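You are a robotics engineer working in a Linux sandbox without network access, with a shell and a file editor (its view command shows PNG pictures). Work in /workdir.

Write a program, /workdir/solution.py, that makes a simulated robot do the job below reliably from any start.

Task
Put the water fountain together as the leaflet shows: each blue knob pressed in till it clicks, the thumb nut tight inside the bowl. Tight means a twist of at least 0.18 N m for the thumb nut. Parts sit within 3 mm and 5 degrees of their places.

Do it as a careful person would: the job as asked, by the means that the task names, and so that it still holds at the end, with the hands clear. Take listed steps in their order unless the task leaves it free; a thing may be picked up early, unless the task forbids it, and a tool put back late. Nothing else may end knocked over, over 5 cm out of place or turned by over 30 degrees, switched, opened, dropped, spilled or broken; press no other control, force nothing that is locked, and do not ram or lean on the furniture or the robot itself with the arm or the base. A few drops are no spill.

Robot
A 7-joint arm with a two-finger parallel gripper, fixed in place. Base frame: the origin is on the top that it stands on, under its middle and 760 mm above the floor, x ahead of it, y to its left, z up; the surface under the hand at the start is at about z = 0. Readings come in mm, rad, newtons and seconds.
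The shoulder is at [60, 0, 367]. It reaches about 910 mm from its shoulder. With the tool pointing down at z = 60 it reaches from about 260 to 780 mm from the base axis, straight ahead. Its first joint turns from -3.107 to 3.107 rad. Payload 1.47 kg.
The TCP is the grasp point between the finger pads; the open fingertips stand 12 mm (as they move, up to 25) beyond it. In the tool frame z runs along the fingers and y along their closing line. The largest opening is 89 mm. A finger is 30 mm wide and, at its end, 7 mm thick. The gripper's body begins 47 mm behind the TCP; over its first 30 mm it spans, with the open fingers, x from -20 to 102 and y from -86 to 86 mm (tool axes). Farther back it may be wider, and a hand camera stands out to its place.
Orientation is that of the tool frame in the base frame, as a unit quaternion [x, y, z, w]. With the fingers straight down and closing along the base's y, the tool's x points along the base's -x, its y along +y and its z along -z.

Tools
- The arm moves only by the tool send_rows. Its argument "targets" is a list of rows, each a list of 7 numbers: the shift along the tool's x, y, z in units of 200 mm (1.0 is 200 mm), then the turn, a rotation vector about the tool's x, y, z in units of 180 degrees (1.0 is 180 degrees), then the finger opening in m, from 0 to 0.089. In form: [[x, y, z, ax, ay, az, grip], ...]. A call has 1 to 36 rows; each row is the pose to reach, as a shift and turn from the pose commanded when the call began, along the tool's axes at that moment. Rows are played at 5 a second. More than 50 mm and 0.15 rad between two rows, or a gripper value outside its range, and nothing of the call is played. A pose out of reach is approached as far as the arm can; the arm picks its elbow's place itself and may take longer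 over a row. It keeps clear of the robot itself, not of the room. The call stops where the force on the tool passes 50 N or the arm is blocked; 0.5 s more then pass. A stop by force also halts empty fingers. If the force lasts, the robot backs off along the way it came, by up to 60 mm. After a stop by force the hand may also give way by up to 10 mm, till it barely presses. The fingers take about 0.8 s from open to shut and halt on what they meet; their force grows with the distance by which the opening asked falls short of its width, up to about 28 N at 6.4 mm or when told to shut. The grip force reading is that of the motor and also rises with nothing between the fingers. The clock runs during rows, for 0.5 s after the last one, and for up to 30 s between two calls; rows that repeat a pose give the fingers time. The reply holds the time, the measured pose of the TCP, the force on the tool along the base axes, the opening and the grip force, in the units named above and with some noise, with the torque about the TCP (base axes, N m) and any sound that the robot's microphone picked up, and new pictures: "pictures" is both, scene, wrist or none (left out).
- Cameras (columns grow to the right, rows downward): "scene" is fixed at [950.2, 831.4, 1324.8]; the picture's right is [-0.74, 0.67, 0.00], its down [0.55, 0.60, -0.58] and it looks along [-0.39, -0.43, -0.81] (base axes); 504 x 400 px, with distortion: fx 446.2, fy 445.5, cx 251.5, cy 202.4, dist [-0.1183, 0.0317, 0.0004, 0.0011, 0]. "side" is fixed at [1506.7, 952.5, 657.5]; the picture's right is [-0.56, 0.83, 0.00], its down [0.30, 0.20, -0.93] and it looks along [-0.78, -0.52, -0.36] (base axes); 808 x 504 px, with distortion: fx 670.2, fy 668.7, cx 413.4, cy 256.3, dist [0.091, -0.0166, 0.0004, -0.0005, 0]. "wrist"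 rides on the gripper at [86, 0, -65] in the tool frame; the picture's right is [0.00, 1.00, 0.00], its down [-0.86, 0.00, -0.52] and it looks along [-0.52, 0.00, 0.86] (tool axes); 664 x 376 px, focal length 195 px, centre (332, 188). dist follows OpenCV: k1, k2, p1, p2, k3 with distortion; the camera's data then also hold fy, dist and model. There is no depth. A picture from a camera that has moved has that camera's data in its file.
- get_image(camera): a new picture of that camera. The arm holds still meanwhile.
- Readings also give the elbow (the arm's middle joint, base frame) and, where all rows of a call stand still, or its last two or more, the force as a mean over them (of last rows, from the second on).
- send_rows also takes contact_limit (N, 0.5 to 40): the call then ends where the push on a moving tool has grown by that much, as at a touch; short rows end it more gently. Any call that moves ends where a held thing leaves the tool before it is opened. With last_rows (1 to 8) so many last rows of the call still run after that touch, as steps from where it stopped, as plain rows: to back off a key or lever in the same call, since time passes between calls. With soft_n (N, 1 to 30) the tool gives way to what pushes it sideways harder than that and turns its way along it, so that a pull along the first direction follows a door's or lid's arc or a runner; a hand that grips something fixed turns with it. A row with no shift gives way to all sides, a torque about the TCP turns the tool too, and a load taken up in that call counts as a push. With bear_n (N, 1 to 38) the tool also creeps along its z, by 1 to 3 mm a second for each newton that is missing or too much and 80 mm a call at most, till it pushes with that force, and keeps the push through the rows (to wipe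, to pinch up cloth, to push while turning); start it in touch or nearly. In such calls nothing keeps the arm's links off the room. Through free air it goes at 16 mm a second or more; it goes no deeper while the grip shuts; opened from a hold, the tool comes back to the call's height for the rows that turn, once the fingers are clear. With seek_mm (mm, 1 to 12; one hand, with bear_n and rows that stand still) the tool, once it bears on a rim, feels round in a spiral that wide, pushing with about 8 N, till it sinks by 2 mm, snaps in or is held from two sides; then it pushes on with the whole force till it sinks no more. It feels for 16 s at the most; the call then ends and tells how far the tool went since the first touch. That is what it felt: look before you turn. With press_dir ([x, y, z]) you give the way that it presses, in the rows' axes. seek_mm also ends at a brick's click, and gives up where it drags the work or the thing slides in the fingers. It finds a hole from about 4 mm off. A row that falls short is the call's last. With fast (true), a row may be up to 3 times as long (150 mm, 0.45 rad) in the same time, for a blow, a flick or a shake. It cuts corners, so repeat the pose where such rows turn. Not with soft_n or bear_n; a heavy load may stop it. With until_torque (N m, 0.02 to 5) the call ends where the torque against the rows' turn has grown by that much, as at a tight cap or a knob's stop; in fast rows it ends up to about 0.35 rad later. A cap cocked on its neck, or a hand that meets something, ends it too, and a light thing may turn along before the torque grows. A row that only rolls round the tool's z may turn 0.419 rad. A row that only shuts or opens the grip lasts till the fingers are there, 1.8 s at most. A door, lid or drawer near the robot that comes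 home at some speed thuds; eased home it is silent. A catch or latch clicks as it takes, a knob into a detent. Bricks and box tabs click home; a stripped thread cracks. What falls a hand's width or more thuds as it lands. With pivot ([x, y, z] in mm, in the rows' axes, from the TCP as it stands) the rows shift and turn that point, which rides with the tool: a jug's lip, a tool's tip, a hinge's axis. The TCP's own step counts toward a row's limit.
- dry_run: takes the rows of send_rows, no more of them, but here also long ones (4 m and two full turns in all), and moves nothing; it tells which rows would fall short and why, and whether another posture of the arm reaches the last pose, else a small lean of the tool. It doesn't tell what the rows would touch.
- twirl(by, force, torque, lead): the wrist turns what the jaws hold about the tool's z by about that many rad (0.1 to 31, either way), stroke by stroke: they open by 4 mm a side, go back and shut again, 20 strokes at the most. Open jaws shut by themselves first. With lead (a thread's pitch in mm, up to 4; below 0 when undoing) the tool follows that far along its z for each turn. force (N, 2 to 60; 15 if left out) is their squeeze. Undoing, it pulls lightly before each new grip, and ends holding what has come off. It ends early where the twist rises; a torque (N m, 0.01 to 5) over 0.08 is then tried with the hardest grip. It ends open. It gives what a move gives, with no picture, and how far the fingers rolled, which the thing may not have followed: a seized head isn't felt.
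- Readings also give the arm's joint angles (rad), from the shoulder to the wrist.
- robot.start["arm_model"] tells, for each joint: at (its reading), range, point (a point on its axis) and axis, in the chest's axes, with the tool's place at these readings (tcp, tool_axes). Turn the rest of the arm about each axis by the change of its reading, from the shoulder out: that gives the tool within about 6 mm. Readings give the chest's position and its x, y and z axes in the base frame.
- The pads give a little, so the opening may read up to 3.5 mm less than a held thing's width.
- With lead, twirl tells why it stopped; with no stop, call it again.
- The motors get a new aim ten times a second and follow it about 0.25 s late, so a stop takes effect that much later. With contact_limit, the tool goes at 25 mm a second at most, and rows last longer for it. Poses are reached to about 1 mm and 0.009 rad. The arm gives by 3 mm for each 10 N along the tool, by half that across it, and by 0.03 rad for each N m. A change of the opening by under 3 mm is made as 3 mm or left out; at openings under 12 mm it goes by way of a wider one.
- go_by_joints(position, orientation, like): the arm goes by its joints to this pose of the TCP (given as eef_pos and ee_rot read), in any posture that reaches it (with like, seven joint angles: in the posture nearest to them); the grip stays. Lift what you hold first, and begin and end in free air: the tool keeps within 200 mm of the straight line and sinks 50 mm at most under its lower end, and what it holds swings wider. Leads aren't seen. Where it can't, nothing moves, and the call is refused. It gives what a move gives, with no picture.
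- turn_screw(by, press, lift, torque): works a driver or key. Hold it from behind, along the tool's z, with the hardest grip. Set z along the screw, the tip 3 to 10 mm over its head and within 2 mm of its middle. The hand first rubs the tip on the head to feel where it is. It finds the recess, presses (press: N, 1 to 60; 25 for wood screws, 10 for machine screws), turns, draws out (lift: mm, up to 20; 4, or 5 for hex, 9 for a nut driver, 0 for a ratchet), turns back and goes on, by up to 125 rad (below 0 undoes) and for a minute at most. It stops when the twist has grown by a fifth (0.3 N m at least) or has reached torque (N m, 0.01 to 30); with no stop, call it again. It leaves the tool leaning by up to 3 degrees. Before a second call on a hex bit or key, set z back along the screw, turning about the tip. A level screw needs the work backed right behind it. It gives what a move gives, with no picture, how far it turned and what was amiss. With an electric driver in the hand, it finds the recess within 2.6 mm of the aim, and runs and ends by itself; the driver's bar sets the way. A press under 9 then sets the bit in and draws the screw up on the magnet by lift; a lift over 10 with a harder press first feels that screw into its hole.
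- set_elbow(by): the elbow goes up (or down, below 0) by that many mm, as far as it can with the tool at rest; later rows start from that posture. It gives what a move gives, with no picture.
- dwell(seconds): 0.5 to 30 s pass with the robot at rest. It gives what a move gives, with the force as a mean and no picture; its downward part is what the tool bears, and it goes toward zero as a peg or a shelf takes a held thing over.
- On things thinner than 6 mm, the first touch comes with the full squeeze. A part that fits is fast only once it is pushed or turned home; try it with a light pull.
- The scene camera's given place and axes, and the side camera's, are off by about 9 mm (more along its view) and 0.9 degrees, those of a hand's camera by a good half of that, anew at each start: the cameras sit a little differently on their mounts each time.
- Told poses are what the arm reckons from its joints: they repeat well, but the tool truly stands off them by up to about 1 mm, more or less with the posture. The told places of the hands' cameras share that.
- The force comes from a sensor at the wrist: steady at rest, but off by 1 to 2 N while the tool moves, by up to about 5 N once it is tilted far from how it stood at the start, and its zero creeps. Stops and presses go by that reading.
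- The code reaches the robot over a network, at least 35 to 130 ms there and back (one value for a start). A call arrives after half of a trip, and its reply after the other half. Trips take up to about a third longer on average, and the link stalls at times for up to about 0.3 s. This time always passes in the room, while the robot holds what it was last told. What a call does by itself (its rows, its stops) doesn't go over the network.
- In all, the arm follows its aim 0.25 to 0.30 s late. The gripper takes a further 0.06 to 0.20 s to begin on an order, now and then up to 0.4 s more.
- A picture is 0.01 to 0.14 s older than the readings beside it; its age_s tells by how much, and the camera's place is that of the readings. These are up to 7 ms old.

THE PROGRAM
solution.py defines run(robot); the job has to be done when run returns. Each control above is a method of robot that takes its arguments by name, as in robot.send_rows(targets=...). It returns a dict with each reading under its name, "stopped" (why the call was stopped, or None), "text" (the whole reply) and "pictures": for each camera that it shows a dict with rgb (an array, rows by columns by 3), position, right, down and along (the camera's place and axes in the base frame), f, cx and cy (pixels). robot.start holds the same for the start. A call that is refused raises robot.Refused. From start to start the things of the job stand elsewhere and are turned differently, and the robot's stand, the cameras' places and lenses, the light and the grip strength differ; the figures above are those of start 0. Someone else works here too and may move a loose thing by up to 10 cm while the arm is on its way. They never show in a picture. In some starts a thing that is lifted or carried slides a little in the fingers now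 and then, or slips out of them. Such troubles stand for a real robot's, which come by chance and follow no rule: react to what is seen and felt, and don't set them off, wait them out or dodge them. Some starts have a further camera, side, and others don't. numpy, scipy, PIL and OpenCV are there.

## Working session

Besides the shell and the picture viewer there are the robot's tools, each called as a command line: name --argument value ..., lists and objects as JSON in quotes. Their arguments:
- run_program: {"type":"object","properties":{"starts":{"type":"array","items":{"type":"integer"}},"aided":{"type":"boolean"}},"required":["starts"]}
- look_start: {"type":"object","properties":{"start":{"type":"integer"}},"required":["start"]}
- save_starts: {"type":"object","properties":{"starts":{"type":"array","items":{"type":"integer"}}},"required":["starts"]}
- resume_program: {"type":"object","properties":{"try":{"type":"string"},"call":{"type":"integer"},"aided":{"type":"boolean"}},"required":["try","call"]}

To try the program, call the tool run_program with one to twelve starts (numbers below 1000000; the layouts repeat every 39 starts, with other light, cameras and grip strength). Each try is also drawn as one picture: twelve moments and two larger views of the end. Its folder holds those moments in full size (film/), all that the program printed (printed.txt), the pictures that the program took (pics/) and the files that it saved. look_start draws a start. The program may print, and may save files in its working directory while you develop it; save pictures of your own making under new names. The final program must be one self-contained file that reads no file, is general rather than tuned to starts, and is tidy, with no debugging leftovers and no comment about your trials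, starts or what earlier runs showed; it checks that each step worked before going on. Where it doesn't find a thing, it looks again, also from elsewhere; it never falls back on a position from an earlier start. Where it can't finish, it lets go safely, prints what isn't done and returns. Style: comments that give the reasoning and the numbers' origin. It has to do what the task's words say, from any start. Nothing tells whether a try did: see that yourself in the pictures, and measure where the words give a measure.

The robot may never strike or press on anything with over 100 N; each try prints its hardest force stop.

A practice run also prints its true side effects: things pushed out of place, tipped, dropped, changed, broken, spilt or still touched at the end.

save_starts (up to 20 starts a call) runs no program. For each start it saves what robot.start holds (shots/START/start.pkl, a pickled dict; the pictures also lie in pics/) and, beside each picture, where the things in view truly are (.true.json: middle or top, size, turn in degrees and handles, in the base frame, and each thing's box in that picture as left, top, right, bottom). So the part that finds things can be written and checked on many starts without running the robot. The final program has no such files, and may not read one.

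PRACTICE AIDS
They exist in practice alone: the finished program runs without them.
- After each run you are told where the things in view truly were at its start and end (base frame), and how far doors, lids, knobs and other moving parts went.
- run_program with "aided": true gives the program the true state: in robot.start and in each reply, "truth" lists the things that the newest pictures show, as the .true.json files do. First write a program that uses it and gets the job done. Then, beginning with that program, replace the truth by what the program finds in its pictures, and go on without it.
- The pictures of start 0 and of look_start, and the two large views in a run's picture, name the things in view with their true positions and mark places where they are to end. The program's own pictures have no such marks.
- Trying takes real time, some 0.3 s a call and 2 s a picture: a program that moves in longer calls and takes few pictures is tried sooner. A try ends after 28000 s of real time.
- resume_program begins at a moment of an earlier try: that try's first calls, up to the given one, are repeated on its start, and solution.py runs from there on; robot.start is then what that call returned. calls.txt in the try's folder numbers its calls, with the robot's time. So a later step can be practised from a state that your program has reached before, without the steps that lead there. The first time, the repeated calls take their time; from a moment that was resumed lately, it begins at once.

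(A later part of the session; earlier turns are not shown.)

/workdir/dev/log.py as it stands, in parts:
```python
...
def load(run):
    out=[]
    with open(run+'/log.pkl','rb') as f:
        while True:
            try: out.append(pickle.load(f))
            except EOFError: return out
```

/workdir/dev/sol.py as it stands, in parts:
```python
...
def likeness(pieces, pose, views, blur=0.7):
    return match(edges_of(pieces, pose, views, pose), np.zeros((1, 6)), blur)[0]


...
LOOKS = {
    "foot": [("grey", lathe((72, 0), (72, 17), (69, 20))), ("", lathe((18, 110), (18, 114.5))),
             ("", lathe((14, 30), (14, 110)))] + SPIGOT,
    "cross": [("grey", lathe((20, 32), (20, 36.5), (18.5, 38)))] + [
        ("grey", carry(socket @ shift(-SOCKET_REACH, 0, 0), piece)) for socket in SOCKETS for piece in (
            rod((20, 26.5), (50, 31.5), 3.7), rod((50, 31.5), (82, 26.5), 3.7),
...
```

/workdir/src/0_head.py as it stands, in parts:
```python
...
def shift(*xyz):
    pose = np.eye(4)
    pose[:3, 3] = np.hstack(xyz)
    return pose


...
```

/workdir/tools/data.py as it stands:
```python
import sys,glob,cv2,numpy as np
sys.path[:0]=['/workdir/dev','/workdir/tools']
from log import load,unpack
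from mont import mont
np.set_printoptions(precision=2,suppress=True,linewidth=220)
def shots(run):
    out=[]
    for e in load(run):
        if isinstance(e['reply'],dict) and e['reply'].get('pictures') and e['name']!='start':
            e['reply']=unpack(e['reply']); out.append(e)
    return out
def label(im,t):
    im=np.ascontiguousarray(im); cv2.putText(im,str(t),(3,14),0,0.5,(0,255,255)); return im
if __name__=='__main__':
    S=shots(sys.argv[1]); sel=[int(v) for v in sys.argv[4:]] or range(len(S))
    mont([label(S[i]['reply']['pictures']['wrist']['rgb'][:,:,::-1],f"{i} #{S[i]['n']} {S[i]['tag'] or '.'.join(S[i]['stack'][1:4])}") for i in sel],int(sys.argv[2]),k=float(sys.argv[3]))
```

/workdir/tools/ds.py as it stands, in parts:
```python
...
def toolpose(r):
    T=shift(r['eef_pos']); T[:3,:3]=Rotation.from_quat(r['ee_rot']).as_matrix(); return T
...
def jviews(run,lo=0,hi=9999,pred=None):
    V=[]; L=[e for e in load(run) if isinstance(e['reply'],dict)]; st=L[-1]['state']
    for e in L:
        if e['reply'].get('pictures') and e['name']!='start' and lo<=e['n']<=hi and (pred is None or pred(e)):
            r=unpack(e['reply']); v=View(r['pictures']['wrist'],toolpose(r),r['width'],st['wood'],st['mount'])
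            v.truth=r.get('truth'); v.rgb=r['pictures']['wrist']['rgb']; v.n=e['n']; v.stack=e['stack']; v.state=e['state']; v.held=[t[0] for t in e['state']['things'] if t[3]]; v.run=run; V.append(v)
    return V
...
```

```bash
cd /workdir && cat src/5_grasp.py src/6_bench.py
```

```text
# --------------------------------------------------------------------------------- grasps

class Grasp:
    """How the hand takes a part: the part's pose in the tool frame, the opening and the widths to expect."""

    def __init__(self, pose, tips, yaw, width, tilt=0.0, play=7.0, penalty=0.0, narrowest=None):
        self.hold = inverse(pointing_down(tips, yaw, tilt) @ shift(0, 0, -fingertip(narrowest or width))) @ pose
        self.opening, self.penalty = round(width + 2 * play), penalty
        self.widths = ((narrowest or width) - 3, width + 3)     # the pads give by up to 3 mm

    def tool(self, pose):
        return pose @ inverse(self.hold)


def top_grasps(kind, pose):
    """Grasps from straight above, for a part that stands as it will sit."""
    place, yaws = pose[:3, 3], np.arange(0, 360, 15)
    if not upright(pose):
        return []
    if kind == "cross":                 # between the arms, which the fingers' edges line up
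        return [Grasp(pose, place + 25 * UP, bearing(pose[:3, 0]) + yaw, 44) for yaw in yaws[3::6]]
    if kind == "bowl":                  # it is wider than the jaws open, so by its wall
        return [Grasp(pose, place + 62 * heading(yaw) + 55 * UP, yaw + side, 5, play=9)
                for yaw in yaws for side in (-90, 90)]
    height, width = {"knob": (17, 22.6), "washer": (1.8, 42), "nut": (29, 29),
                     "sieve": (12, 16), "lid": (46, 23)}[kind]
    return [Grasp(pose, place + height * UP, yaw, width, play=play, penalty=penalty)
            for yaw in yaws for play, penalty in ((7, 0), (3.5, 0.5))]


def leaning_grasps(kind, pose):
    """Grasps of a lying knob or nut by its head, from which the wrist can bring it upright.

    The fingers lean towards the part's lower end, their lowest corner 2 mm over the table. On a
    knob their front corner stays 2 mm behind the collar's underside, clear of the socket. The nut
    is to be stood on the table, which the camera only clears with a lean of 47 degrees or more.
    """
    if not lies(pose):
        return []
    head = (pose @ shift(0, 0, 25 if kind == "knob" else 39))[:3, 3] - ROUND[kind][-1][0] * UP
    yaw, grasps = bearing(-pose[:3, 2]), []
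    width, best, tilts = (22.6, 28, (4, 12, 20, 28, 36)) if kind == "knob" else (29, 50, (47, 53, 59))
    for tilt, (play, penalty) in itertools.product(tilts, ((6, 0), (3, 0.5))):
        ahead = 11 - 15 * np.cos(np.radians(tilt)) if kind == "knob" else 6
        tips = head + ahead * heading(yaw) + (2 + 15 * np.sin(np.radians(tilt))) * UP
        grasps.append(Grasp(pose, tips, yaw, width, tilt, play, penalty + abs(tilt - best) / 40))
    return grasps


def freeing_grasps(kind, pose):
    """Grasps that only serve to lay a knob or nut somewhere else, from a tight place or its head.

    Across a lying part or end to end is best. At a slant, the part turns as the fingers close.
    """
    if upright(pose):
        return []
    (radius, low, high, _), grasps = ROUND[kind][-1], []
    head, points = (pose @ shift(0, 0, (low + high) / 2))[:3, 3], carry(pose, skin(kind)[:, :3])
    floor, first = points[:, 2].min(), bearing(pose[:3, 2] if lies(pose) else pose[:3, 0])
    # From its head it has to be turned by 90 degrees, and the camera lets the hand lean back by 30.
    tilts, asides = ((-25, 0, 25), range(-12, 13, 4)) if lies(pose) else ((-30, 60), [0])
    for yaw in range(0, 360, 15):
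        way, closing = heading(first + yaw), heading(first + yaw + 90)
        across = (points - head) @ closing if lies(pose) else np.array([-radius, radius])
        middle = head * [1, 1, 0] + (across.min() + across.max()) / 2 * closing
        skew = abs((yaw + 45) % 90 - 45) / 20 + 0.5 * abs(np.sin(np.radians(yaw))) if lies(pose) else 0
        for aside, tilt, play in itertools.product(asides, tilts, (5, 2.5)):
            tips = middle + aside * way + (floor + 2.5 + 15 * np.sin(np.radians(abs(tilt)))) * UP
            penalty = skew + abs(aside) / 12 + abs(tilt) / 40 + (5 - play) / 5
            grasps.append(Grasp(pose, tips, first + yaw, np.ptp(across), tilt, play, penalty, 2 * radius))
    return grasps


def rate(model, poses, balls, obstacles, least=1.0):
    """How good each tool pose is, coming from above: clear of things and easy for the arm.

    -inf marks one that comes nearer to something than least, or that the arm cannot take.
    """
    poses = np.array(poses)
    gap = np.min([clearance(raised(poses, rise), balls, obstacles, table=False)
                  for rise in (0, 20, 45, 75, 105)], 0)
    body = balls[balls[:, 3] > 15]      # fingers may come near the table, the hand's body may not
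    usable = np.flatnonzero((gap >= least) & (clearance(poses, body, []) > 4))
    scores = np.full(len(poses), -np.inf)
    if len(usable):
        joints, cost = model.postures(poses[usable])
        lifts = model.solve(raised(poses[usable], 70), joints, 12)[1]
        cost[~lifts | (model.link_gaps(joints, obstacles) < 0)] = np.inf
        scores[usable] = -cost - 5 / (2 + np.minimum(gap[usable], 20))
    return scores


def rate_grasps(model, grasps, pose, obstacles):
    scores = np.zeros(len(grasps))
    for opening in {grasp.opening for grasp in grasps}:
        same = [k for k, grasp in enumerate(grasps) if grasp.opening == opening]
        scores[same] = rate(model, [grasps[k].tool(pose) for k in same], hand(opening), obstacles)
    return scores - [grasp.penalty for grasp in grasps]


# ------------------------------------------------------------------ what is where on the table

# How many there are of each thing, in an order that finds the most telling ones first.
KINDS = {"foot": 1, "lid": 1, "cross": 1, "bowl": 1, "sieve": 1, "washer": 1, "nut": 1,
         "holder": 1, "knob": 4, "leaflet": 1}
STOCK = {kind: count for kind, count in KINDS.items() if kind in ROUND}
# Under this match a thing is taken not to be there. Small things blur, so they match less well.
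LEAST_MATCH = {"foot": 0.25, "lid": 0.3, "cross": 0.25, "bowl": 0.17, "sieve": 0.35, "washer": 0.27,
               "nut": 0.22, "knob": 0.12, "holder": 0.28, "leaflet": 0.2}
# Camera places and yaws that between them see all the table that the arm reaches.
SURVEY = [((330, 520, 430), 15), ((400, 230, 430), 0), ((400, -40, 430), 0), ((320, -330, 430), -15),
          ((640, -150, 290), -50), ((640, 300, 290), 50)]
# Before the first look, anything as tall as the foot or the leaflet may stand anywhere.
UNKNOWN = [box(np.eye(4), (-100, -700, 0), (800, 900, 165)), box(np.eye(4), (-100, 230, 0), (180, 900, 240))]
# Someone may have moved a loose part, so the hand travels over the tallest, the bowl.
LOOSE_LAYER = box(np.eye(4), (-100, -700, 0), (800, 900, 60))


class Thing:
    def __init__(self, kind, pose):
        self.kind, self.pose, self.seated = kind, pose, kind == "foot"


class Bench:
    """What is known of the things, and the looking that keeps it true."""

    def __init__(self, arm):
        self.arm, self.things = arm, []
        self.held, self.hold = None, None       # the part in the hand and its pose in the tool frame
        self.wood, self.mount = None, np.eye(4)

    def all(self, kind, seated=None):
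        return [thing for thing in self.things if thing.kind == kind and seated in (None, thing.seated)]

    def one(self, kind):
        return self.all(kind)[0]

    def obstacles(self, *but):
        return STAND + [solid for thing in self.things if thing not in (self.held, *but)
                        for solid in solids(thing.kind, thing.pose)]

    def balls(self):
        """The hand with what it holds."""
        if not self.held:
            return hand(self.arm.width)
        part = skin(self.held.kind)
        part[:, :3] = carry(self.hold, part[:, :3])
        return np.vstack([hand(self.arm.width), part])

    def go(self, goal):
        obstacles = self.obstacles() + ([LOOSE_LAYER] if self.all("foot") else UNKNOWN)
        if not self.arm.travel(goal, self.balls(), obstacles):
            raise Trouble(f"the arm did not get through: {self.arm.stopped}")

    def look(self):
        self.arm.send([np.eye(4)], pictures="wrist")
        picture = self.arm.reply["pictures"]["wrist"]
        if self.wood is None:
            self.wood = wood_colour(picture)
        if self.held:
            self.held.pose = self.arm.pose @ self.hold
        return View(picture, self.arm.pose, self.arm.width, self.wood, self.mount)

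    def look_from(self, *poses, first=False):
        """A picture from the easiest of some tool poses, or from the first that can be taken."""
        scores = rate(self.arm.model, poses, self.balls(), self.obstacles(), least=12)
        if not np.isfinite(scores.max()):
            raise Trouble("there is no room to look")
        self.go(poses[np.argmax(np.isfinite(scores) if first else scores)])
        return self.look()

    def look_down(self, place, tilt=15.0):
        return self.look_from(*(looking_from(place, yaw, tilt) for yaw in range(0, 360, 15)))

    def uncluttered(self, views, *but):
        """The views without what the known things cover, but for some."""
        covers = [hull for thing in self.things if thing not in but for hull in hulls(thing.kind, thing.pose)]
        return [view.past(covers) for view in views]

    def rests(self, kind, place):
        """How a part may rest with its mark at a place."""
        for holder in self.all("holder") if kind == "knob" else ():
            along, across, _ = carry(inverse(holder.pose), np.array([place]))[0]
            if np.abs(along) < 150 and np.hypot(along % HOLE_PITCH - HOLE_PITCH / 2, across) < 12:
                return RESTS[kind] + [IN_HOLDER]
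        return RESTS[kind]

    def search(self, kind, views):
        """Adds the things of a kind that the views show and that are not known yet."""
        count, views = KINDS[kind], self.uncluttered(views)
        if kind in STOCK:
            found = [best_rest(kind, place[:2], steepest(views, place), self.rests(kind, place))
                     for place in likely_places(kind, views, count - len(self.all(kind)) + 3)]
        else:
            found = [search_long(kind, views)]
        for pose, score in sorted(found, key=lambda one: -one[1]):
            taken = [solid for thing in self.things if thing.kind in STOCK
                     for solid in solids(thing.kind, thing.pose)]
            if (score > LEAST_MATCH[kind] and len(self.all(kind)) < count
                    and gaps(mark_of(kind, pose)[None, None], np.zeros(1), taken, table=False)[0] > 0):
                self.things.append(Thing(kind, pose))

    def identify(self, views):
        for kind, count in KINDS.items():
            if len(self.all(kind)) < count:
                self.search(kind, views)

    def lacking(self):
        return [kind for kind, count in STOCK.items() if len(self.all(kind)) < count]

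    def tour(self, aside):
        views = []
        for place, yaw in SURVEY:
            # The pole behind the arm or the fountain may be in the way of the first choice.
            views.append(self.look_from(*(looking_from(np.add(place, aside) + other, yaw)
                                          for other in ((0, 0, 0), (50, 0, 0), (100, 0, 50))), first=True))
        return views

    def first_survey(self):
        """Finds all things, how the camera sits on the hand, and the foot to a fraction of a mm."""
        views = self.tour((0, 0, 0))
        self.mount = calibrate(views)
        self.identify(views)
        if not self.all("foot"):
            self.survey()
        foot, close = self.one("foot"), []
        place = foot.pose[:3, 3]
        away = bearing(place[:2] - SHOULDER)
        for side in (-1, 1):
            for camera in ((0, 0, 250), 70 * heading(away + 60 * side) + 290 * UP):
                close.append(self.look_from(*(looking_from(place + camera, away + side * yaw)
                                              for yaw in (60, 75, 90))))
        self.mount = calibrate(views + close)
        foot.pose = fit(LOOKS["foot"][:1], foot.pose, close, foot.pose, (6, 6, 0, 0, 0, 0))[0]
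        foot.pose = shift(foot.pose[:3, 3]) @ turn("z", spigot_yaw(foot.pose[:3, 3], close[::2]))
        self.things = [foot]
        self.identify(views + close)
        if self.lacking():
            self.survey()

    def survey(self):
        """Looks over the table again, from other places each time, till all parts are found."""
        views = []
        for aside in ((0, 0, 0), (60, 110, 0), (-50, -110, 0)):
            views += self.tour(aside)
            self.things = [thing for thing in self.things if thing.seated or thing.kind == "leaflet"]
            self.identify(views)
            if not self.lacking():
                return
        raise Trouble(f"no {' and no '.join(self.lacking())} is to be seen")

    def refit(self, thing, views):
        """Measures a loose thing anew where it should be; False if it is not there."""
        views = self.uncluttered(views, thing)
        if thing.kind == "holder":
            pose, score = fit_holder(thing.pose, views)
        else:
            place = mark_of(thing.kind, thing.pose)
            pose, score = best_rest(thing.kind, place[:2], views, self.rests(thing.kind, place), thing.pose)
        if score > LEAST_MATCH[thing.kind]:
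            thing.pose = pose
        return score > LEAST_MATCH[thing.kind]

    def watch(self, view, target):
        """Brings the target and the loose things beside it up to date from a picture.

        What is not where it was is searched for in the picture. A neighbour that is not found
        there is left in its old place, to be on the safe side.
        """
        gone = []
        for thing in self.things:
            if thing.seated or thing.kind == "leaflet":
                continue
            mark = mark_of(thing.kind, thing.pose)[None]
            plain = view.steepness(mark)[0] > 0.7 and self.uncluttered([view], thing)[0].shows(mark)[0]
            if (thing is target or plain) and not self.refit(thing, [view]):
                gone.append(thing)
        if gone:
            self.things = [thing for thing in self.things if thing not in gone]
            self.identify([view])
            self.things += [thing for thing in gone if thing is not target
                            and len(self.all(thing.kind)) < KINDS[thing.kind]]
```

```bash
cd /workdir && cat src/7_job.py
```

```text
# ------------------------------------------------------------------------------------ the job

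# The leaflet's order. For each part: the height of its seat over the table; how far over the seat
# it is clear of what it goes onto (the stud ends at 160, the bowl's rim at 220); and how far over
# the seat it may seem to be and still have gone on, which is well under where it would stick.
# The nut's seat is where it sinks to on the stud's end: 8 mm, or 6.4 turns, over its tight place.
Seat = collections.namedtuple("Seat", "height clear slack")
SEATS = {"cross": Seat(99, 57, 6), "knob": Seat(125, 22, 2.5), "washer": Seat(137, 35, 5),
         "bowl": Seat(145, 27, 5), "nut": Seat(157.5, 77, 2.2), "sieve": Seat(204, 28, 5),
         "lid": Seat(216, 20, 4)}
HOVER = 105.0           # the hand looks at a part from this far over the grasp
PITCH = 1.25            # of the stud's M8 thread
# N m: well over the 0.18 asked, for all the noise, and under the 0.6 at which the foot turns.
TIGHT, TIGHT_ENOUGH = 0.33, 0.26


def laid(kind, pose):
    """How a part rests when it is put aside."""
    return np.eye(4) if upright(pose) and kind != "knob" else RESTS[kind][0][0]


class Job:
    def __init__(self, robot):
        self.arm = Arm(robot)
        self.bench, self.grasp = Bench(self.arm), None

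    # ---- taking and laying down

    def best_grasp(self, things, family, *ignored):
        best = (-np.inf, None, None)
        for thing in things:
            grasps = family(thing.kind, thing.pose)
            if grasps:
                scores = rate_grasps(self.arm.model, grasps, thing.pose, self.bench.obstacles(thing, *ignored))
                best = max(best, (scores.max(), thing, grasps[scores.argmax()]), key=lambda one: one[0])
        return best[1:]

    def choose(self, kind):
        """The next thing to take, its grasp, and how to lay it down (None: it goes to its seat)."""
        things = self.bench.all(kind, seated=False)
        for family, rest in ((top_grasps, None), (leaning_grasps, np.eye(4) if kind == "nut" else None),
                             (freeing_grasps, RESTS[kind][0][0])):
            thing, grasp = self.best_grasp(things, family)
            if thing:
                return thing, grasp, rest
        # Each of them is hemmed in, so the nearest other part that opens a way is moved aside.
        others = [thing for thing in self.bench.things if thing.kind in SEATS and not thing.seated]
        for other in sorted(others, key=lambda other: min(apart(other.pose, thing.pose) for thing in things)):
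            for family in (top_grasps, freeing_grasps):
                thing, grasp = self.best_grasp([other], family)
                if thing and any(self.best_grasp(things, way, other)[0] for way in (top_grasps, freeing_grasps)):
                    return thing, grasp, laid(thing.kind, thing.pose)
        raise Trouble(f"the fingers cannot get at the {kind}")

    def still_good(self, thing, grasp, planned):
        if thing not in self.bench.things or apart(grasp.tool(thing.pose), planned) > 15:
            return False
        tool = grasp.tool(thing.pose)
        return (tool[:3, :3].T @ planned[:3, :3]).trace() > 2.9 and np.isfinite(
            rate(self.arm.model, [tool], hand(grasp.opening), self.bench.obstacles(thing), least=0)[0])

    def take(self, thing, grasp):
        """Takes a part and lifts it; False if a close look calls for another plan."""
        arm, bench, planned = self.arm, self.bench, grasp.tool(thing.pose)
        bench.go(raised(planned, HOVER))
        arm.jaws(grasp.opening)
        bench.watch(bench.look(), thing)
        if not self.still_good(thing, grasp, planned):
            return False
        arm.line(raised(grasp.tool(thing.pose), HOVER))
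        if not arm.line(raised(grasp.tool(thing.pose), 35), contact_limit=6):
            raise Trouble(f"the hand met something over the {thing.kind}")
        if not bench.refit(thing, [bench.look()]) or not self.still_good(thing, grasp, planned):
            arm.line(raised(arm.aim, HOVER - 35))
            return False
        tool = grasp.tool(thing.pose)
        arm.line(raised(tool, 35))
        if not arm.line(tool, contact_limit=6) and apart(arm.pose, tool) > 2:
            raise Trouble(f"the fingers met something beside the {thing.kind}")
        arm.jaws(0)
        if abs(arm.width - grasp.width) > 3:
            raise Trouble(f"the fingers closed to {arm.width:.0f} mm on the {thing.kind}")
        arm.holding, bench.held, bench.hold, self.grasp = arm.width, thing, grasp.hold, grasp
        if not arm.line(raised(arm.aim, HOVER), speed=80):
            raise Trouble(f"the {thing.kind} did not come up: {arm.stopped}")
        return True

    def best_place(self, poses, obstacles, penalties=0.0):
        """Of some poses for the held part, the index of the one that suits the arm best."""
        tools = [pose @ inverse(self.bench.hold) for pose in poses]
        scores = rate(self.arm.model, tools, hand(self.grasp.opening), obstacles, least=0) - penalties
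        return int(scores.argmax()) if np.isfinite(scores.max()) else None

    def lower(self, pose, clear):
        """Brings the held part over a pose, and down from where it is clear until it touches."""
        tool = pose @ inverse(self.bench.hold)
        self.bench.go(raised(tool, clear + 25))
        self.bench.look()
        self.arm.sounds.clear()
        self.arm.line(raised(tool, -3), speed=15, contact_limit=4)

    def arrived(self, pose, slack):
        """Whether the held part is down at a pose. It may have slid in the fingers, so also by sight."""
        bench = self.bench
        view = bench.look()
        reckoned = bench.held.pose[2, 3] - pose[2, 3]
        seen, score = gauge(bench.held.kind, raised(bench.held.pose, -reckoned), [view])
        print(" over", bench.held.kind, round(reckoned, 1), round(seen, 1), round(score, 2))
        return reckoned < min(slack, 2.5) or (seen < slack and score > 0.1 and bench.held.kind != "knob")

    def release(self, pose, rise):
        arm, bench = self.arm, self.bench
        bench.held.pose, bench.held = pose, None
        arm.jaws(self.grasp.opening)
        arm.line(raised(arm.aim, rise), speed=80)

    def lay_down(self, rest):
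        """Sets the held part down where it has the most room, with its lower end towards the arm."""
        arm, bench = self.arm, self.bench
        spots = bench.one("foot").pose[:3, 3] + [
            (x, y, 20) for x in range(-50, 240, 28) for y in range(-400, 401, 40)]
        room = np.minimum(gaps(spots[:, None], np.array([170.0]), bench.obstacles(), table=False), 0)
        merit = (room - 0.4 * np.abs(np.linalg.norm(spots[:, :2] - SHOULDER, axis=1) - 480)
                 - 0.05 * np.linalg.norm(spots - arm.pose[:3, 3], axis=1))
        for spot in spots[np.argsort(-merit)[:8], :2]:
            yaws = np.arange(-180, 180, 15)
            poses = [shift(spot, 0) @ turn("z", bearing(SHOULDER - spot) + yaw) @ rest for yaw in yaws]
            best = self.best_place(poses, bench.obstacles(), 0 if upright(rest) else (yaws / 60) ** 2)
            if best is not None:
                break
        else:
            raise Trouble(f"there is no room to lay the {bench.held.kind} down")
        self.lower(poses[best], HOVER - 25)
        self.arrived(poses[best], 5)
        self.release(poses[best], HOVER)

    # ---- putting together

    def seats(self, kind):
        """The poses in which a part may sit, one for each way that it can be turned."""
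        bench, height = self.bench, SEATS[kind].height
        bases = [bench.one("foot").pose]
        if kind == "knob":
            cross = bench.one("cross").pose @ shift(0, 0, -SEATS["cross"].height)
            bases = [cross @ socket for socket in SOCKETS if all(
                apart(raised(cross @ socket, height), knob.pose) > 30 for knob in bench.all("knob", seated=True))]
        return [base @ shift(0, 0, height) @ turn("z", yaw) for base in bases
                for yaw in range(0, 360, 90 if kind == "cross" else 15)]

    def settle(self, seat):
        """Bears on the held part; while that leaves it on a rim, feels round for the way in."""
        for newtons, options in ((7 if self.bench.held.kind == "knob" else 4, {}),
                                 (8, {"seek_mm": 3}), (8, {"seek_mm": 6})):
            self.arm.press(newtons, **options)
            if self.arrived(seat, SEATS[self.bench.held.kind].slack):
                return
        raise Trouble(f"the {self.bench.held.kind} did not go on")

    def click(self):
        """Presses a knob harder step by step, so that it gets no more force than it needs."""
        for newtons in range(10, 39, 4):
            self.arm.press(newtons)
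            if any("snap" in sound or "click" in sound for sound in self.arm.sounds):
                print(" snap", newtons)
                return
        raise Trouble("a knob did not click")

    def tighten(self):
        """Turns the nut on in small steps; True once it holds the twist.

        The fingers slip over the knurls with a twist that rises and falls every 30 degrees, so
        in a weak grip the most that a whole such period gives has to do.
        """
        arm, twists = self.arm, [0.0]
        arm.jaws(0)
        while len(twists) < 20 and twists[-1] < TIGHT:
            arm.send([turn("z", 1), turn("z", 2)] + [turn("z", 2)] * 2)
            twists.append(arm.twist())
        print(" twists", np.round(twists, 2))
        return max(twists) > TIGHT_ENOUGH

    def screw(self):
        rolled = 0.0
        for _ in range(10):
            rolled += self.arm.twirl(by=4 * np.pi, force=20, torque=0.25, lead=PITCH)
            if self.arm.stopped and self.tighten():
                print(" rolled", rolled)
                return
        raise Trouble("the nut does not get tight")

    def seat(self):
        arm, bench, thing = self.arm, self.bench, self.bench.held
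        kind, seats = thing.kind, self.seats(thing.kind)
        fountain = [] if kind == "knob" else [other for other in bench.things if other.seated]
        best = self.best_place([raised(seat, 3) for seat in seats], bench.obstacles(*fountain))
        if best is None:
            raise Trouble(f"the arm cannot bring the {kind} to its seat")
        seat, clear = seats[best], SEATS[kind].clear
        self.lower(seat, clear)
        self.settle(seat)
        if kind == "knob":
            self.click()
        if kind == "nut":
            self.screw()
        self.release(seat, 30)
        thing.seated = True
        if kind != "knob":
            print(" released", np.round(gauge(kind, raised(seat, -8 * (kind == "nut")), [bench.look()]), 2))
        arm.line(raised(arm.aim, clear))
        if kind in ("cross", "knob"):
            top = bench.look_down(bench.one("foot").pose[:3, 3] + 320 * UP, 25)
            cross = bench.one("cross")
            found = fit(LOOKS["cross"], cross.pose, [top], cross.pose, (2, 2, 0, 0, 0, 5))[0]
            cross.pose = shift(cross.pose[:3, 3]) @ turn("z", bearing(found[:3, 0]))

    def recover(self):
        """After a mishap: gets the hand clear and empty, and looks at everything anew."""
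        arm, bench = self.arm, self.bench
        if not arm.holding:
            bench.held = None
            arm.jaws(arm.width + 8)
        arm.line(raised(arm.aim, HOVER), speed=60)
        if arm.holding:
            self.lay_down(laid(bench.held.kind, arm.pose @ bench.hold))
        bench.survey()

    def step(self, kind):
        """Does the next thing towards getting a part of this kind on."""
        if len(self.bench.all(kind)) < STOCK[kind]:
            self.bench.survey()
        thing, grasp, rest = self.choose(kind)
        if not self.take(thing, grasp):
            print("replan", kind)
        elif rest is None:
            self.seat()
        else:
            self.lay_down(rest)

    def assemble(self):
        self.bench.first_survey()
        for kind in SEATS:
            upset = False
            for _ in range(6 + 3 * STOCK[kind]):
                try:
                    if upset:
                        self.recover()
                    upset = False
                    self.step(kind)
                except Trouble as trouble:
                    print(f"Starting over with the {kind}: {trouble}.")
                    upset = True
                if len(self.bench.all(kind, seated=True)) == STOCK[kind]:
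                    break
            else:
                raise Trouble(f"the {kind} is not on")


def run(robot):
    job = Job(robot)
    try:
        job.assemble()
        print("The fountain is put together.")
    except Trouble as trouble:
        print("Not done:", trouble)
```

```bash
cd /workdir && cat tools/build.py dev/log.py tools/ds.py tools/tr.py tools/st.py; cat /tmp/t2.py /tmp/t4.py; ls runs | tail -30; ls
```

```text
"""build.py [final|dev|exp FILE]: joins src/*.py into dev/sol.py, and writes solution.py"""
import sys,glob
src=''.join(open(f).read() for f in sorted(glob.glob('/workdir/src/[0-9]_*.py'))).rstrip('\n')+'\n'
open('/workdir/dev/sol.py','w').write(src)
mode=sys.argv[1] if len(sys.argv)>1 else None
if mode=='final': open('/workdir/solution.py','w').write(src)
elif mode=='dev':
    open('/workdir/solution.py','w').write(src+'''
import sys; sys.path.insert(0,'/workdir/dev')
from log import Logged
_run=run
def run(robot): _run(Logged(robot))
''')
elif mode=='exp': open('/workdir/solution.py','w').write(src+"\nimport sys; sys.path.insert(0,'/workdir/dev')\nfrom log import Logged\n"+open(sys.argv[2]).read())
"""Logging wrapper (development only): keeps every call and reply, pictures as PNG bytes."""
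import pickle, cv2, numpy as np, sys
def pack(d):
    d=dict(d); P={}
    for c,p in (d.get('pictures') or {}).items():
        if c!='wrist': continue
        p=dict(p); p['png']=cv2.imencode('.png',p.pop('rgb'))[1].tobytes(); P[c]=p
    d['pictures']=P; return d
def unpack(d):
    d=dict(d); d['pictures']={c:{**p,'rgb':cv2.imdecode(np.frombuffer(p['png'],np.uint8),1)} for c,p in d.get('pictures',{}).items()}; return d
class Logged:
    def __init__(s,robot):
        s._r=robot; s.start=robot.start; s.Refused=robot.Refused; s.tag=''; s.n=0
        s._f=open('log.pkl','wb'); s._put('start',{},robot.start)
    def _put(s,name,kw,d):
        fr=sys._getframe(2); st=[]
        B=None
        while fr and fr.f_code.co_name!='run':
            st.append(fr.f_code.co_name); o=fr.f_locals.get('self'); fr=fr.f_back
            o=getattr(o,'bench',o)
            if type(o).__name__=='Bench': B=o
        state=B and dict(things=[(t.kind,t.pose.copy(),t.seated,t is B.held) for t in B.things],mount=B.mount,wood=B.wood,hold=B.hold)
        pickle.dump(dict(state=state,n=s.n,name=name,kw=kw,tag=s.tag,stack=st[::-1],reply=pack(d) if isinstance(d,dict) else d),s._f); s._f.flush()
    def __getattr__(s,name):
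        def call(**kw):
            try: d=getattr(s._r,name)(**kw)
            except s._r.Refused as e:
                print('REFUSED',name,str(e)[:200]); s._put(name,kw,str(e)); raise
            s.n+=1; s._put(name,kw,d); s.last=d; return d
        return call
def load(run):
    out=[]
    with open(run+'/log.pkl','rb') as f:
        while True:
            try: out.append(pickle.load(f))
            except EOFError: return out
import sys,time,os; sys.path.insert(0,'/workdir/tools')
os.system('python /workdir/tools/build.py')
from data import *
import pickle, sol
from sol import *
NAMES={'fountain foot':'foot','tap cross':'cross','cork washer':'washer','glass bowl':'bowl','ice sieve':'sieve','domed lid':'lid','tap knob':'knob','thumb nut':'nut','knob holder':'holder','leaflet':'leaflet'}
import collections; NAMES=collections.defaultdict(lambda:'other',NAMES)
def toolpose(r):
    T=shift(r['eef_pos']); T[:3,:3]=Rotation.from_quat(r['ee_rot']).as_matrix(); return T
def views(run,mount=None):
    S=shots(run); wood=np.mean([wood_colour(e['reply']['pictures']['wrist']) for e in S[:4]],0); V=[]
    if mount is None:
        try: mount=pickle.load(open(run+'/mount.pkl','rb'))
        except: mount=np.eye(4)
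    for e in S:
        r=e['reply']; v=View(r['pictures']['wrist'],toolpose(r),r['width'],wood,mount); v.tag=NAMES.get(e['tag'],e['tag']); v.truth=r.get('truth'); v.rgb=r['pictures']['wrist']['rgb']; v.n=e['n']; v.stack=e['stack']; V.append(v)
    return V
def vec(M): return np.r_[M[:3,3],Rotation.from_matrix(M[:3,:3]).as_rotvec()*300]
RUNS=sorted(glob.glob('/workdir/runs/01[01]_*'))
def truepose(t):
    k=NAMES[t['name']]; c=np.array(t['centre'],float); y=t['yaw']
    if k=='knob':
        if t['tilt']<45: return shift(c[:2],c[2]-17)
        return shift(c[:2],11.3)@turn('z',y)@turn('y',-90)@shift(0,0,-17)
    if k=='nut':
        if t['tilt']<45: return shift(c[:2],c[2]-24.5)
        return shift(c)@turn('z',y+90)@turn('y',-t['tilt'])@shift(0,0,-24.5)
    if k=='leaflet': return shift(c[:2],0)@turn('z',y)@shift(0,-96.5,0)
    if k=='holder': return shift(c[:2],0)@turn('z',y+90)
    return shift(c[:2],max(0,c[2]-t['size'][2]/2-.5))@turn('z',y)
def nearest(v,kind):
    L=[t for t in v.truth if NAMES[t['name']]==kind]
    return truepose(min(L,key=lambda t:np.linalg.norm(np.array(t['centre'][:2])-v.camera[:2,3])))
def overlay(v,pieces,pose,X,half,out=300):
    uv=v.project(np.array([X]))[0]; r=half*v.focal/((X-v.camera[:3,3])@v.camera[:3,2]); k=out/(2*r)
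    M=np.array([[k,0,out/2-k*uv[0]],[0,k,out/2-k*uv[1]]])
    im=cv2.warpAffine(v.rgb[:,:,::-1],M,(out,out),flags=cv2.INTER_CUBIC); im=((im/255.)**.75*255).astype(np.uint8)
    for c,_,px,n in outline(pieces,pose,v):
        for p in px: cv2.circle(im,tuple(int(round(x)) for x in (M@np.r_[p,1])*16),14,{'grey':(0,255,0),'blue':(0,255,255),'brass':(255,0,255),'dark':(0,0,255)}.get(c,(255,255,0)),-1,cv2.LINE_AA,4)
    return im
def restore(run,n=-1):
    """a Job at call n of a run, without a robot"""
    L=[e for e in load(run) if isinstance(e['reply'],dict)]
    class R: start=L[0]['reply']
    e=L[-1] if n<0 else [e for e in L if e['n']==n][0]
    J=Job(R); J.arm.read(e['reply']); B=J.bench; st=e['state']; B.mount,B.wood,B.hold=st['mount'],st['wood'],st['hold']
    for k,p,s,h in st['things']:
        t=Thing(k,p); t.seated=s; B.things.append(t)
        if h: B.held=t
    return J
def jviews(run,lo=0,hi=9999,pred=None):
    V=[]; L=[e for e in load(run) if isinstance(e['reply'],dict)]; st=L[-1]['state']
    for e in L:
        if e['reply'].get('pictures') and e['name']!='start' and lo<=e['n']<=hi and (pred is None or pred(e)):
            r=unpack(e['reply']); v=View(r['pictures']['wrist'],toolpose(r),r['width'],st['wood'],st['mount'])
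            v.truth=r.get('truth'); v.rgb=r['pictures']['wrist']['rgb']; v.n=e['n']; v.stack=e['stack']; v.state=e['state']; v.held=[t[0] for t in e['state']['things'] if t[3]]; v.run=run; V.append(v)
    return V
MID={'knob':17,'nut':24.5,'cross':19,'foot':80,'washer':4,'bowl':37.5,'sieve':16,'lid':32.5,'holder':10,'leaflet':0}
def centre(k,p): return (p@shift(0,0,MID[k]))[:3,3]
def truth_near(v,k,p):
    L=[t for t in v.truth or [] if NAMES[t['name']]==k]
    return min(L,key=lambda t:np.linalg.norm(t['centre']-centre(k,p))) if L else None
"""tr.py RUN from to: one line per call"""
import sys; sys.path.insert(0,'/workdir/tools')
from ds import *
def extra(r): return ' | '.join(l for l in r['text'].split('\n') if l and not l.startswith(('t:','eef_pos','ee_rot','contact_force','moment','width','finger_force','joint angles','elbow','chest','mean force','picture','truth','joints allow')))
def errs(e,kinds=None):
    out=[]
    r=e['reply']
    for k,p,seated,held in e['state']['things']:
        if kinds and k not in kinds and not held: continue
        if held: p=toolpose(r)@e['state']['hold']
        c=(p@shift(0,0,{'knob':17,'nut':24.5,'cross':19,'foot':80,'washer':4,'bowl':37.5,'sieve':16,'lid':32.5,'holder':10,'leaflet':0}[k]))[:3,3]
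        L=[t for t in r.get('truth') or [] if NAMES[t['name']]==k]
        if not L: continue
        t=min(L,key=lambda t:np.linalg.norm(t['centre']-c))
        d=np.array(t['centre'])-c
        if np.linalg.norm(d)>150: continue
        s=f"{'*' if held else ''}{k}{d.round(1)} t{t['tilt']:.0f}"
        if k in('cross','foot'): s+=f" y{(t['yaw']-bearing(p[:3,0])+45)%90-45:.1f}"
        out.append(s)
    return ' '.join(out)
if __name__=='__main__':
    L=load(sys.argv[1]); a,b=int(sys.argv[2]),int(sys.argv[3]); kinds=sys.argv[4:] or ['foot']
    for e in L:
        if not a<=e['n']<=b: continue
        r=e['reply']
        if isinstance(r,str): print('REFUSED',r[:200]); continue
        o={k:v for k,v in e['kw'].items() if k not in('targets','position','orientation','like','press_dir','pictures')}
        print(e['n'],f"{r['t']:.0f}s",'.'.join(e['stack'][-3:]),o or '',np.array(r['eef_pos']).round(1),'F',np.array(r.get('mean force',r['contact_force'])).round(1),'w',r['width'],extra(r)[:230],errs(e,kinds) if r.get('pictures') and e['state'] else '')
"""st.py RUN n: bench state vs truth"""
import sys; sys.path.insert(0,'/workdir/tools')
from ds import *
def show(run,n):
    L=[e for e in load(run) if isinstance(e['reply'],dict)]
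    e=L[-1] if n<0 else [e for e in L if e['n']==n][0]
    TT=[]
    for f in L:
        if f['n']<=e['n'] and f['reply'].get('truth'): TT=[t for t in TT if not any(u['name']==t['name'] and (t['name']!='tap knob' or np.linalg.norm(np.subtract(u['centre'],t['centre']))<5) for u in f['reply']['truth'])]+f['reply']['truth']
    for k,p,s,h in e['state']['things']:
        if s: continue
        c=centre(k,p); T=[t for t in TT if NAMES[t['name']]==k]
        t=min(T,key=lambda t:np.linalg.norm(t['centre']-c)) if T else None
        print(f"  {k}{'*' if h else ''}",c.round(),'up' if upright(p) else 'ly',round(bearing(p[:3,0] if upright(p) else -p[:3,2])),t and (t['centre'],t['yaw'],t['tilt']))
if __name__=='__main__': show(sys.argv[1],int(sys.argv[2]))
import sys; sys.path.insert(0,'/workdir/tools')
from ds import *
W=pickle.load(open('/workdir/dev/worlds.pkl','rb'))
for s in range(39):
    M=Kinematics(pickle.load(open(f'/workdir/shots/{s}/start.pkl','rb')))
    w=[list(x) for x in W[s]]; foot=[p for k,p in w if k=='foot'][0]; out=[]
    def best(i,fam,skip=()):
        k,p=w[i]; G=fam(k,p)
        if not G: return -np.inf
        obs=STAND+[o for j,(kk,pp) in enumerate(w) if j!=i and j not in skip and pp is not None for o in solids(kk,pp)]
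        return rate_grasps(M,G,p,obs).max()
    t=time.time()
    for kind,z in (('cross',99),('knob',125),('washer',137),('bowl',145),('nut',149),('sieve',204),('lid',216)):
        todo=[i for i,(k,p) in enumerate(w) if k==kind]; n=0
        while todo:
            for name,fam in (('T',top_grasps),('L',leaning_grasps),('F',freeing_grasps)):
                sc=[best(i,fam) for i in todo]
                if np.isfinite(max(sc)): break
            i=todo.pop(int(np.argmax(sc)))
            if not np.isfinite(max(sc)):
                why=[w[j][0] for j in range(len(w)) if j!=i and max(best(i,f,(j,)) for f in (top_grasps,freeing_grasps))>-np.inf]
                out.append(f'{kind}:NONE{w[i][1][:2,3].round()}{why}')
            elif name=='F' or max(sc)<-1.8: out.append(f'{kind}:{name}{max(sc):.1f}')
            w[i][1]=foot@(SOCKETS[n] if kind=='knob' else np.eye(4))@shift(0,0,z); n+=1
    print(s,round(time.time()-t),*out)
import sys; sys.path.insert(0,'/workdir/tools')
from ds import *
ims=[]
for run in RUNS:
    V=views(run); S=[v for v in V if v.tag in('survey','foot','table')]; S=S[:4]+S[-3:]
    B=Bench(None); t=time.time(); B.identify(S)
    TT={}
    for v in S:
        for x in v.truth: TT[(x['name'],tuple(x['centre']))]=x
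    out=[]
    for th in B.things:
        L=[truepose(x) for x in TT.values() if NAMES[x['name']]==th.kind]
        if not L: out.append(th.kind+'?'); continue
        d=min(np.linalg.norm(mark_of(th.kind,p)-mark_of(th.kind,th.pose)) for p in L)
        W=steepest(B.uncluttered(S,th),mark_of(th.kind,th.pose)) if th.kind!='leaflet' else S
        m=match(edges_of(looks(th.kind,th.pose),th.pose,W,th.pose),np.zeros((1,6)),.7)[0]
        out.append(f'{th.kind[:2]}{d:.0f}/{m*100:.0f}')
        if th.kind=='holder':
            v=W[0]; u=v.project(th.pose[None,:3,3])[0].astype(int); 
            ims.append(cv2.getRectSubPix((np.clip(v.levels['cork']*.5+.3,0,1)*255).astype(np.uint8),(160,80),tuple(map(float,u))))
            out.append(str([round(float(match(edges_of(LOOKS['holder'][:1],th.pose@shift(a,0,0),W,th.pose),np.zeros((1,6)),.7)[0]),2) for a in(-55,0,55)]))
    print(run[-7:],round(time.time()-t,1),*out,B.lacking())
mont(ims,5,k=1.5)
011_start41
011_start42
011_start43
011_start45
011_start46
011_start48
011_start49
011_start50
011_start51
011_start52
012_start2
013_start2
014_start2
015_start12
015_start2
015_start5
015_start9
016_start2
016_start9
017_start12
017_start2
017_start9
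018_start100
018_start101
018_start102
018_start103
018_start104
018_start105
018_start106
018_start107
dev
pics
runs
shots
solution.py
src
start0
tools
```

View /workdir/start0/pics/000_scene.png

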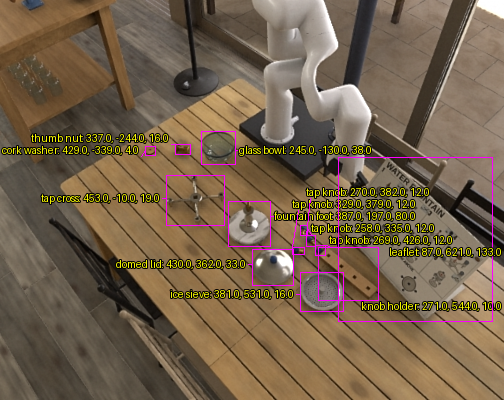

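```bash
cd /workdir && cat > /tmp/t20.py <<'EOF'
import sys; sys.path.insert(0,'/workdir/tools')
from ds import *
for run in sorted(glob.glob('/workdir/runs/01[78]_*')):
    L=[e for e in load(run) if isinstance(e['reply'],dict)]
    out=[]
    for e,f in zip(L,L[1:]):
        if e['stack'][-3:-1]==['lower','line'] and f['stack'][-3:-1]!=['lower','line']:
            held=[t[0] for t in e['state']['things'] if t[3]][0]
            z=(toolpose(e['reply'])@e['state']['hold'])[2,3]
            out.append(f"{held[:2]}{z:.1f}{'' if e['reply']['stopped'] else '!'}")
    V=jviews(run,pred=lambda e:'lower' in e['stack'] and 'seat' in e['stack'])
    sc=[]
    for v in V:
        foot=[t[1] for t in v.state['things'] if t[0]=='foot'][0]
        if v.held==['cross']:
            sc.append([round(float(likeness(LOOKS['foot'][:1],shift(d,0,0)@foot,[v],1.2)),2) for d in (0,3,6,15,40)])
    print(run[-8:],*out,sc)
EOF
python /tmp/t20.py; grep -h released runs/01[78]_*/printed.txt | tr '\n' ' '
```

```text
_start12 cr116.8 kn131.4 kn123.4 kn124.3 kn123.6 wa158.9 [[0.64, 0.47, 0.26, 0.1, 0.05]]
7_start2 cr98.7 kn133.2 kn123.9 kn123.3 kn131.5 wa136.6 bo144.7 nu-0.2 nu157.2 si206.6 li216.0 [[0.7, 0.56, 0.31, 0.12, 0.04]]
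7_start9 cr98.9 kn122.6! kn123.8 kn131.3 kn123.0 wa158.0 bo149.4 nu1.2 nu158.0 si206.3 [[0.7, 0.54, 0.29, 0.12, 0.06]]
start100 cr115.9 kn123.2 kn124.1 kn123.2! [[0.72, 0.52, 0.29, 0.12, 0.05]]
start101 cr120.0 kn123.4 kn124.0 kn123.0 kn124.4 wa136.8 bo145.3 nu0.4 nu157.9 si203.7 li216.3 [[0.68, 0.5, 0.27, 0.1, 0.04]]
start102 cr115.2 kn10.8 kn123.7 kn11.5 kn123.3! kn11.7 kn132.3 si0.0 kn11.3 kn124.1 wa158.2 bo145.4 nu0.5 nu158.7 si204.2 li215.8 [[0.7, 0.55, 0.29, 0.1, 0.04]]
start103 cr99.3 kn123.1 kn122.6! kn130.5 [[0.63, 0.49, 0.27, 0.1, 0.05]]
start104 cr116.1 kn130.6 kn123.6 si0.3 [[0.66, 0.47, 0.27, 0.11, 0.05]]
start105 cr99.0 kn125.9 kn123.5! kn130.0 kn11.5 kn123.3 wa137.5 bo145.5 nu-0.4 nu157.3 si203.7 li219.0 [[0.67, 0.49, 0.25, 0.09, 0.05]]
start106 cr118.1 kn123.1! kn123.3 kn123.5 kn11.0 kn126.0 wa157.7 bo145.7 nu17.5 nu-0.3 nu156.4 si210.9 li215.9 [[0.65, 0.49, 0.26, 0.11, 0.05]]
start107 cr117.2 kn122.9! kn130.9 kn132.4 si-0.4 kn11.8 kn124.2 wa136.8 bo145.7 nu19.4 nu20.2 nu16.5 nu16.8 nu17.0 nu16.9 nu17.1 nu17.2 [[0.58, 0.42, 0.22, 0.09, 0.04]]
 released [0.92 0.32]  released [1.64 0.35]  released [-0.6  0.5]  released [-0.06  0.39]  released [0.52 0.62]  released [1.2  0.31]  released [0.76 0.25]  released [3.24 0.22]  released [-2.2   0.42]  released [0.   0.24]  released [-0.26  0.72]  released [1.06 0.28]  released [0.36 0.18]  released [2.28 0.4 ]  released [1.51 0.43]  released [1.17 0.32]  released [0.09 0.41]  released [0.04 0.28]  released [-0.24  0.68]  released [0.87 0.37]  released [0.22 0.28]  released [1.7  0.37]  released [-0.96  0.45]  released [-0.22  0.34]  released [1.23 0.6 ]  released [2.11 0.37]  released [0.03 0.24]  released [1.71 0.35]  released [0.04 0.41]  released [0.64 0.31] 
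```

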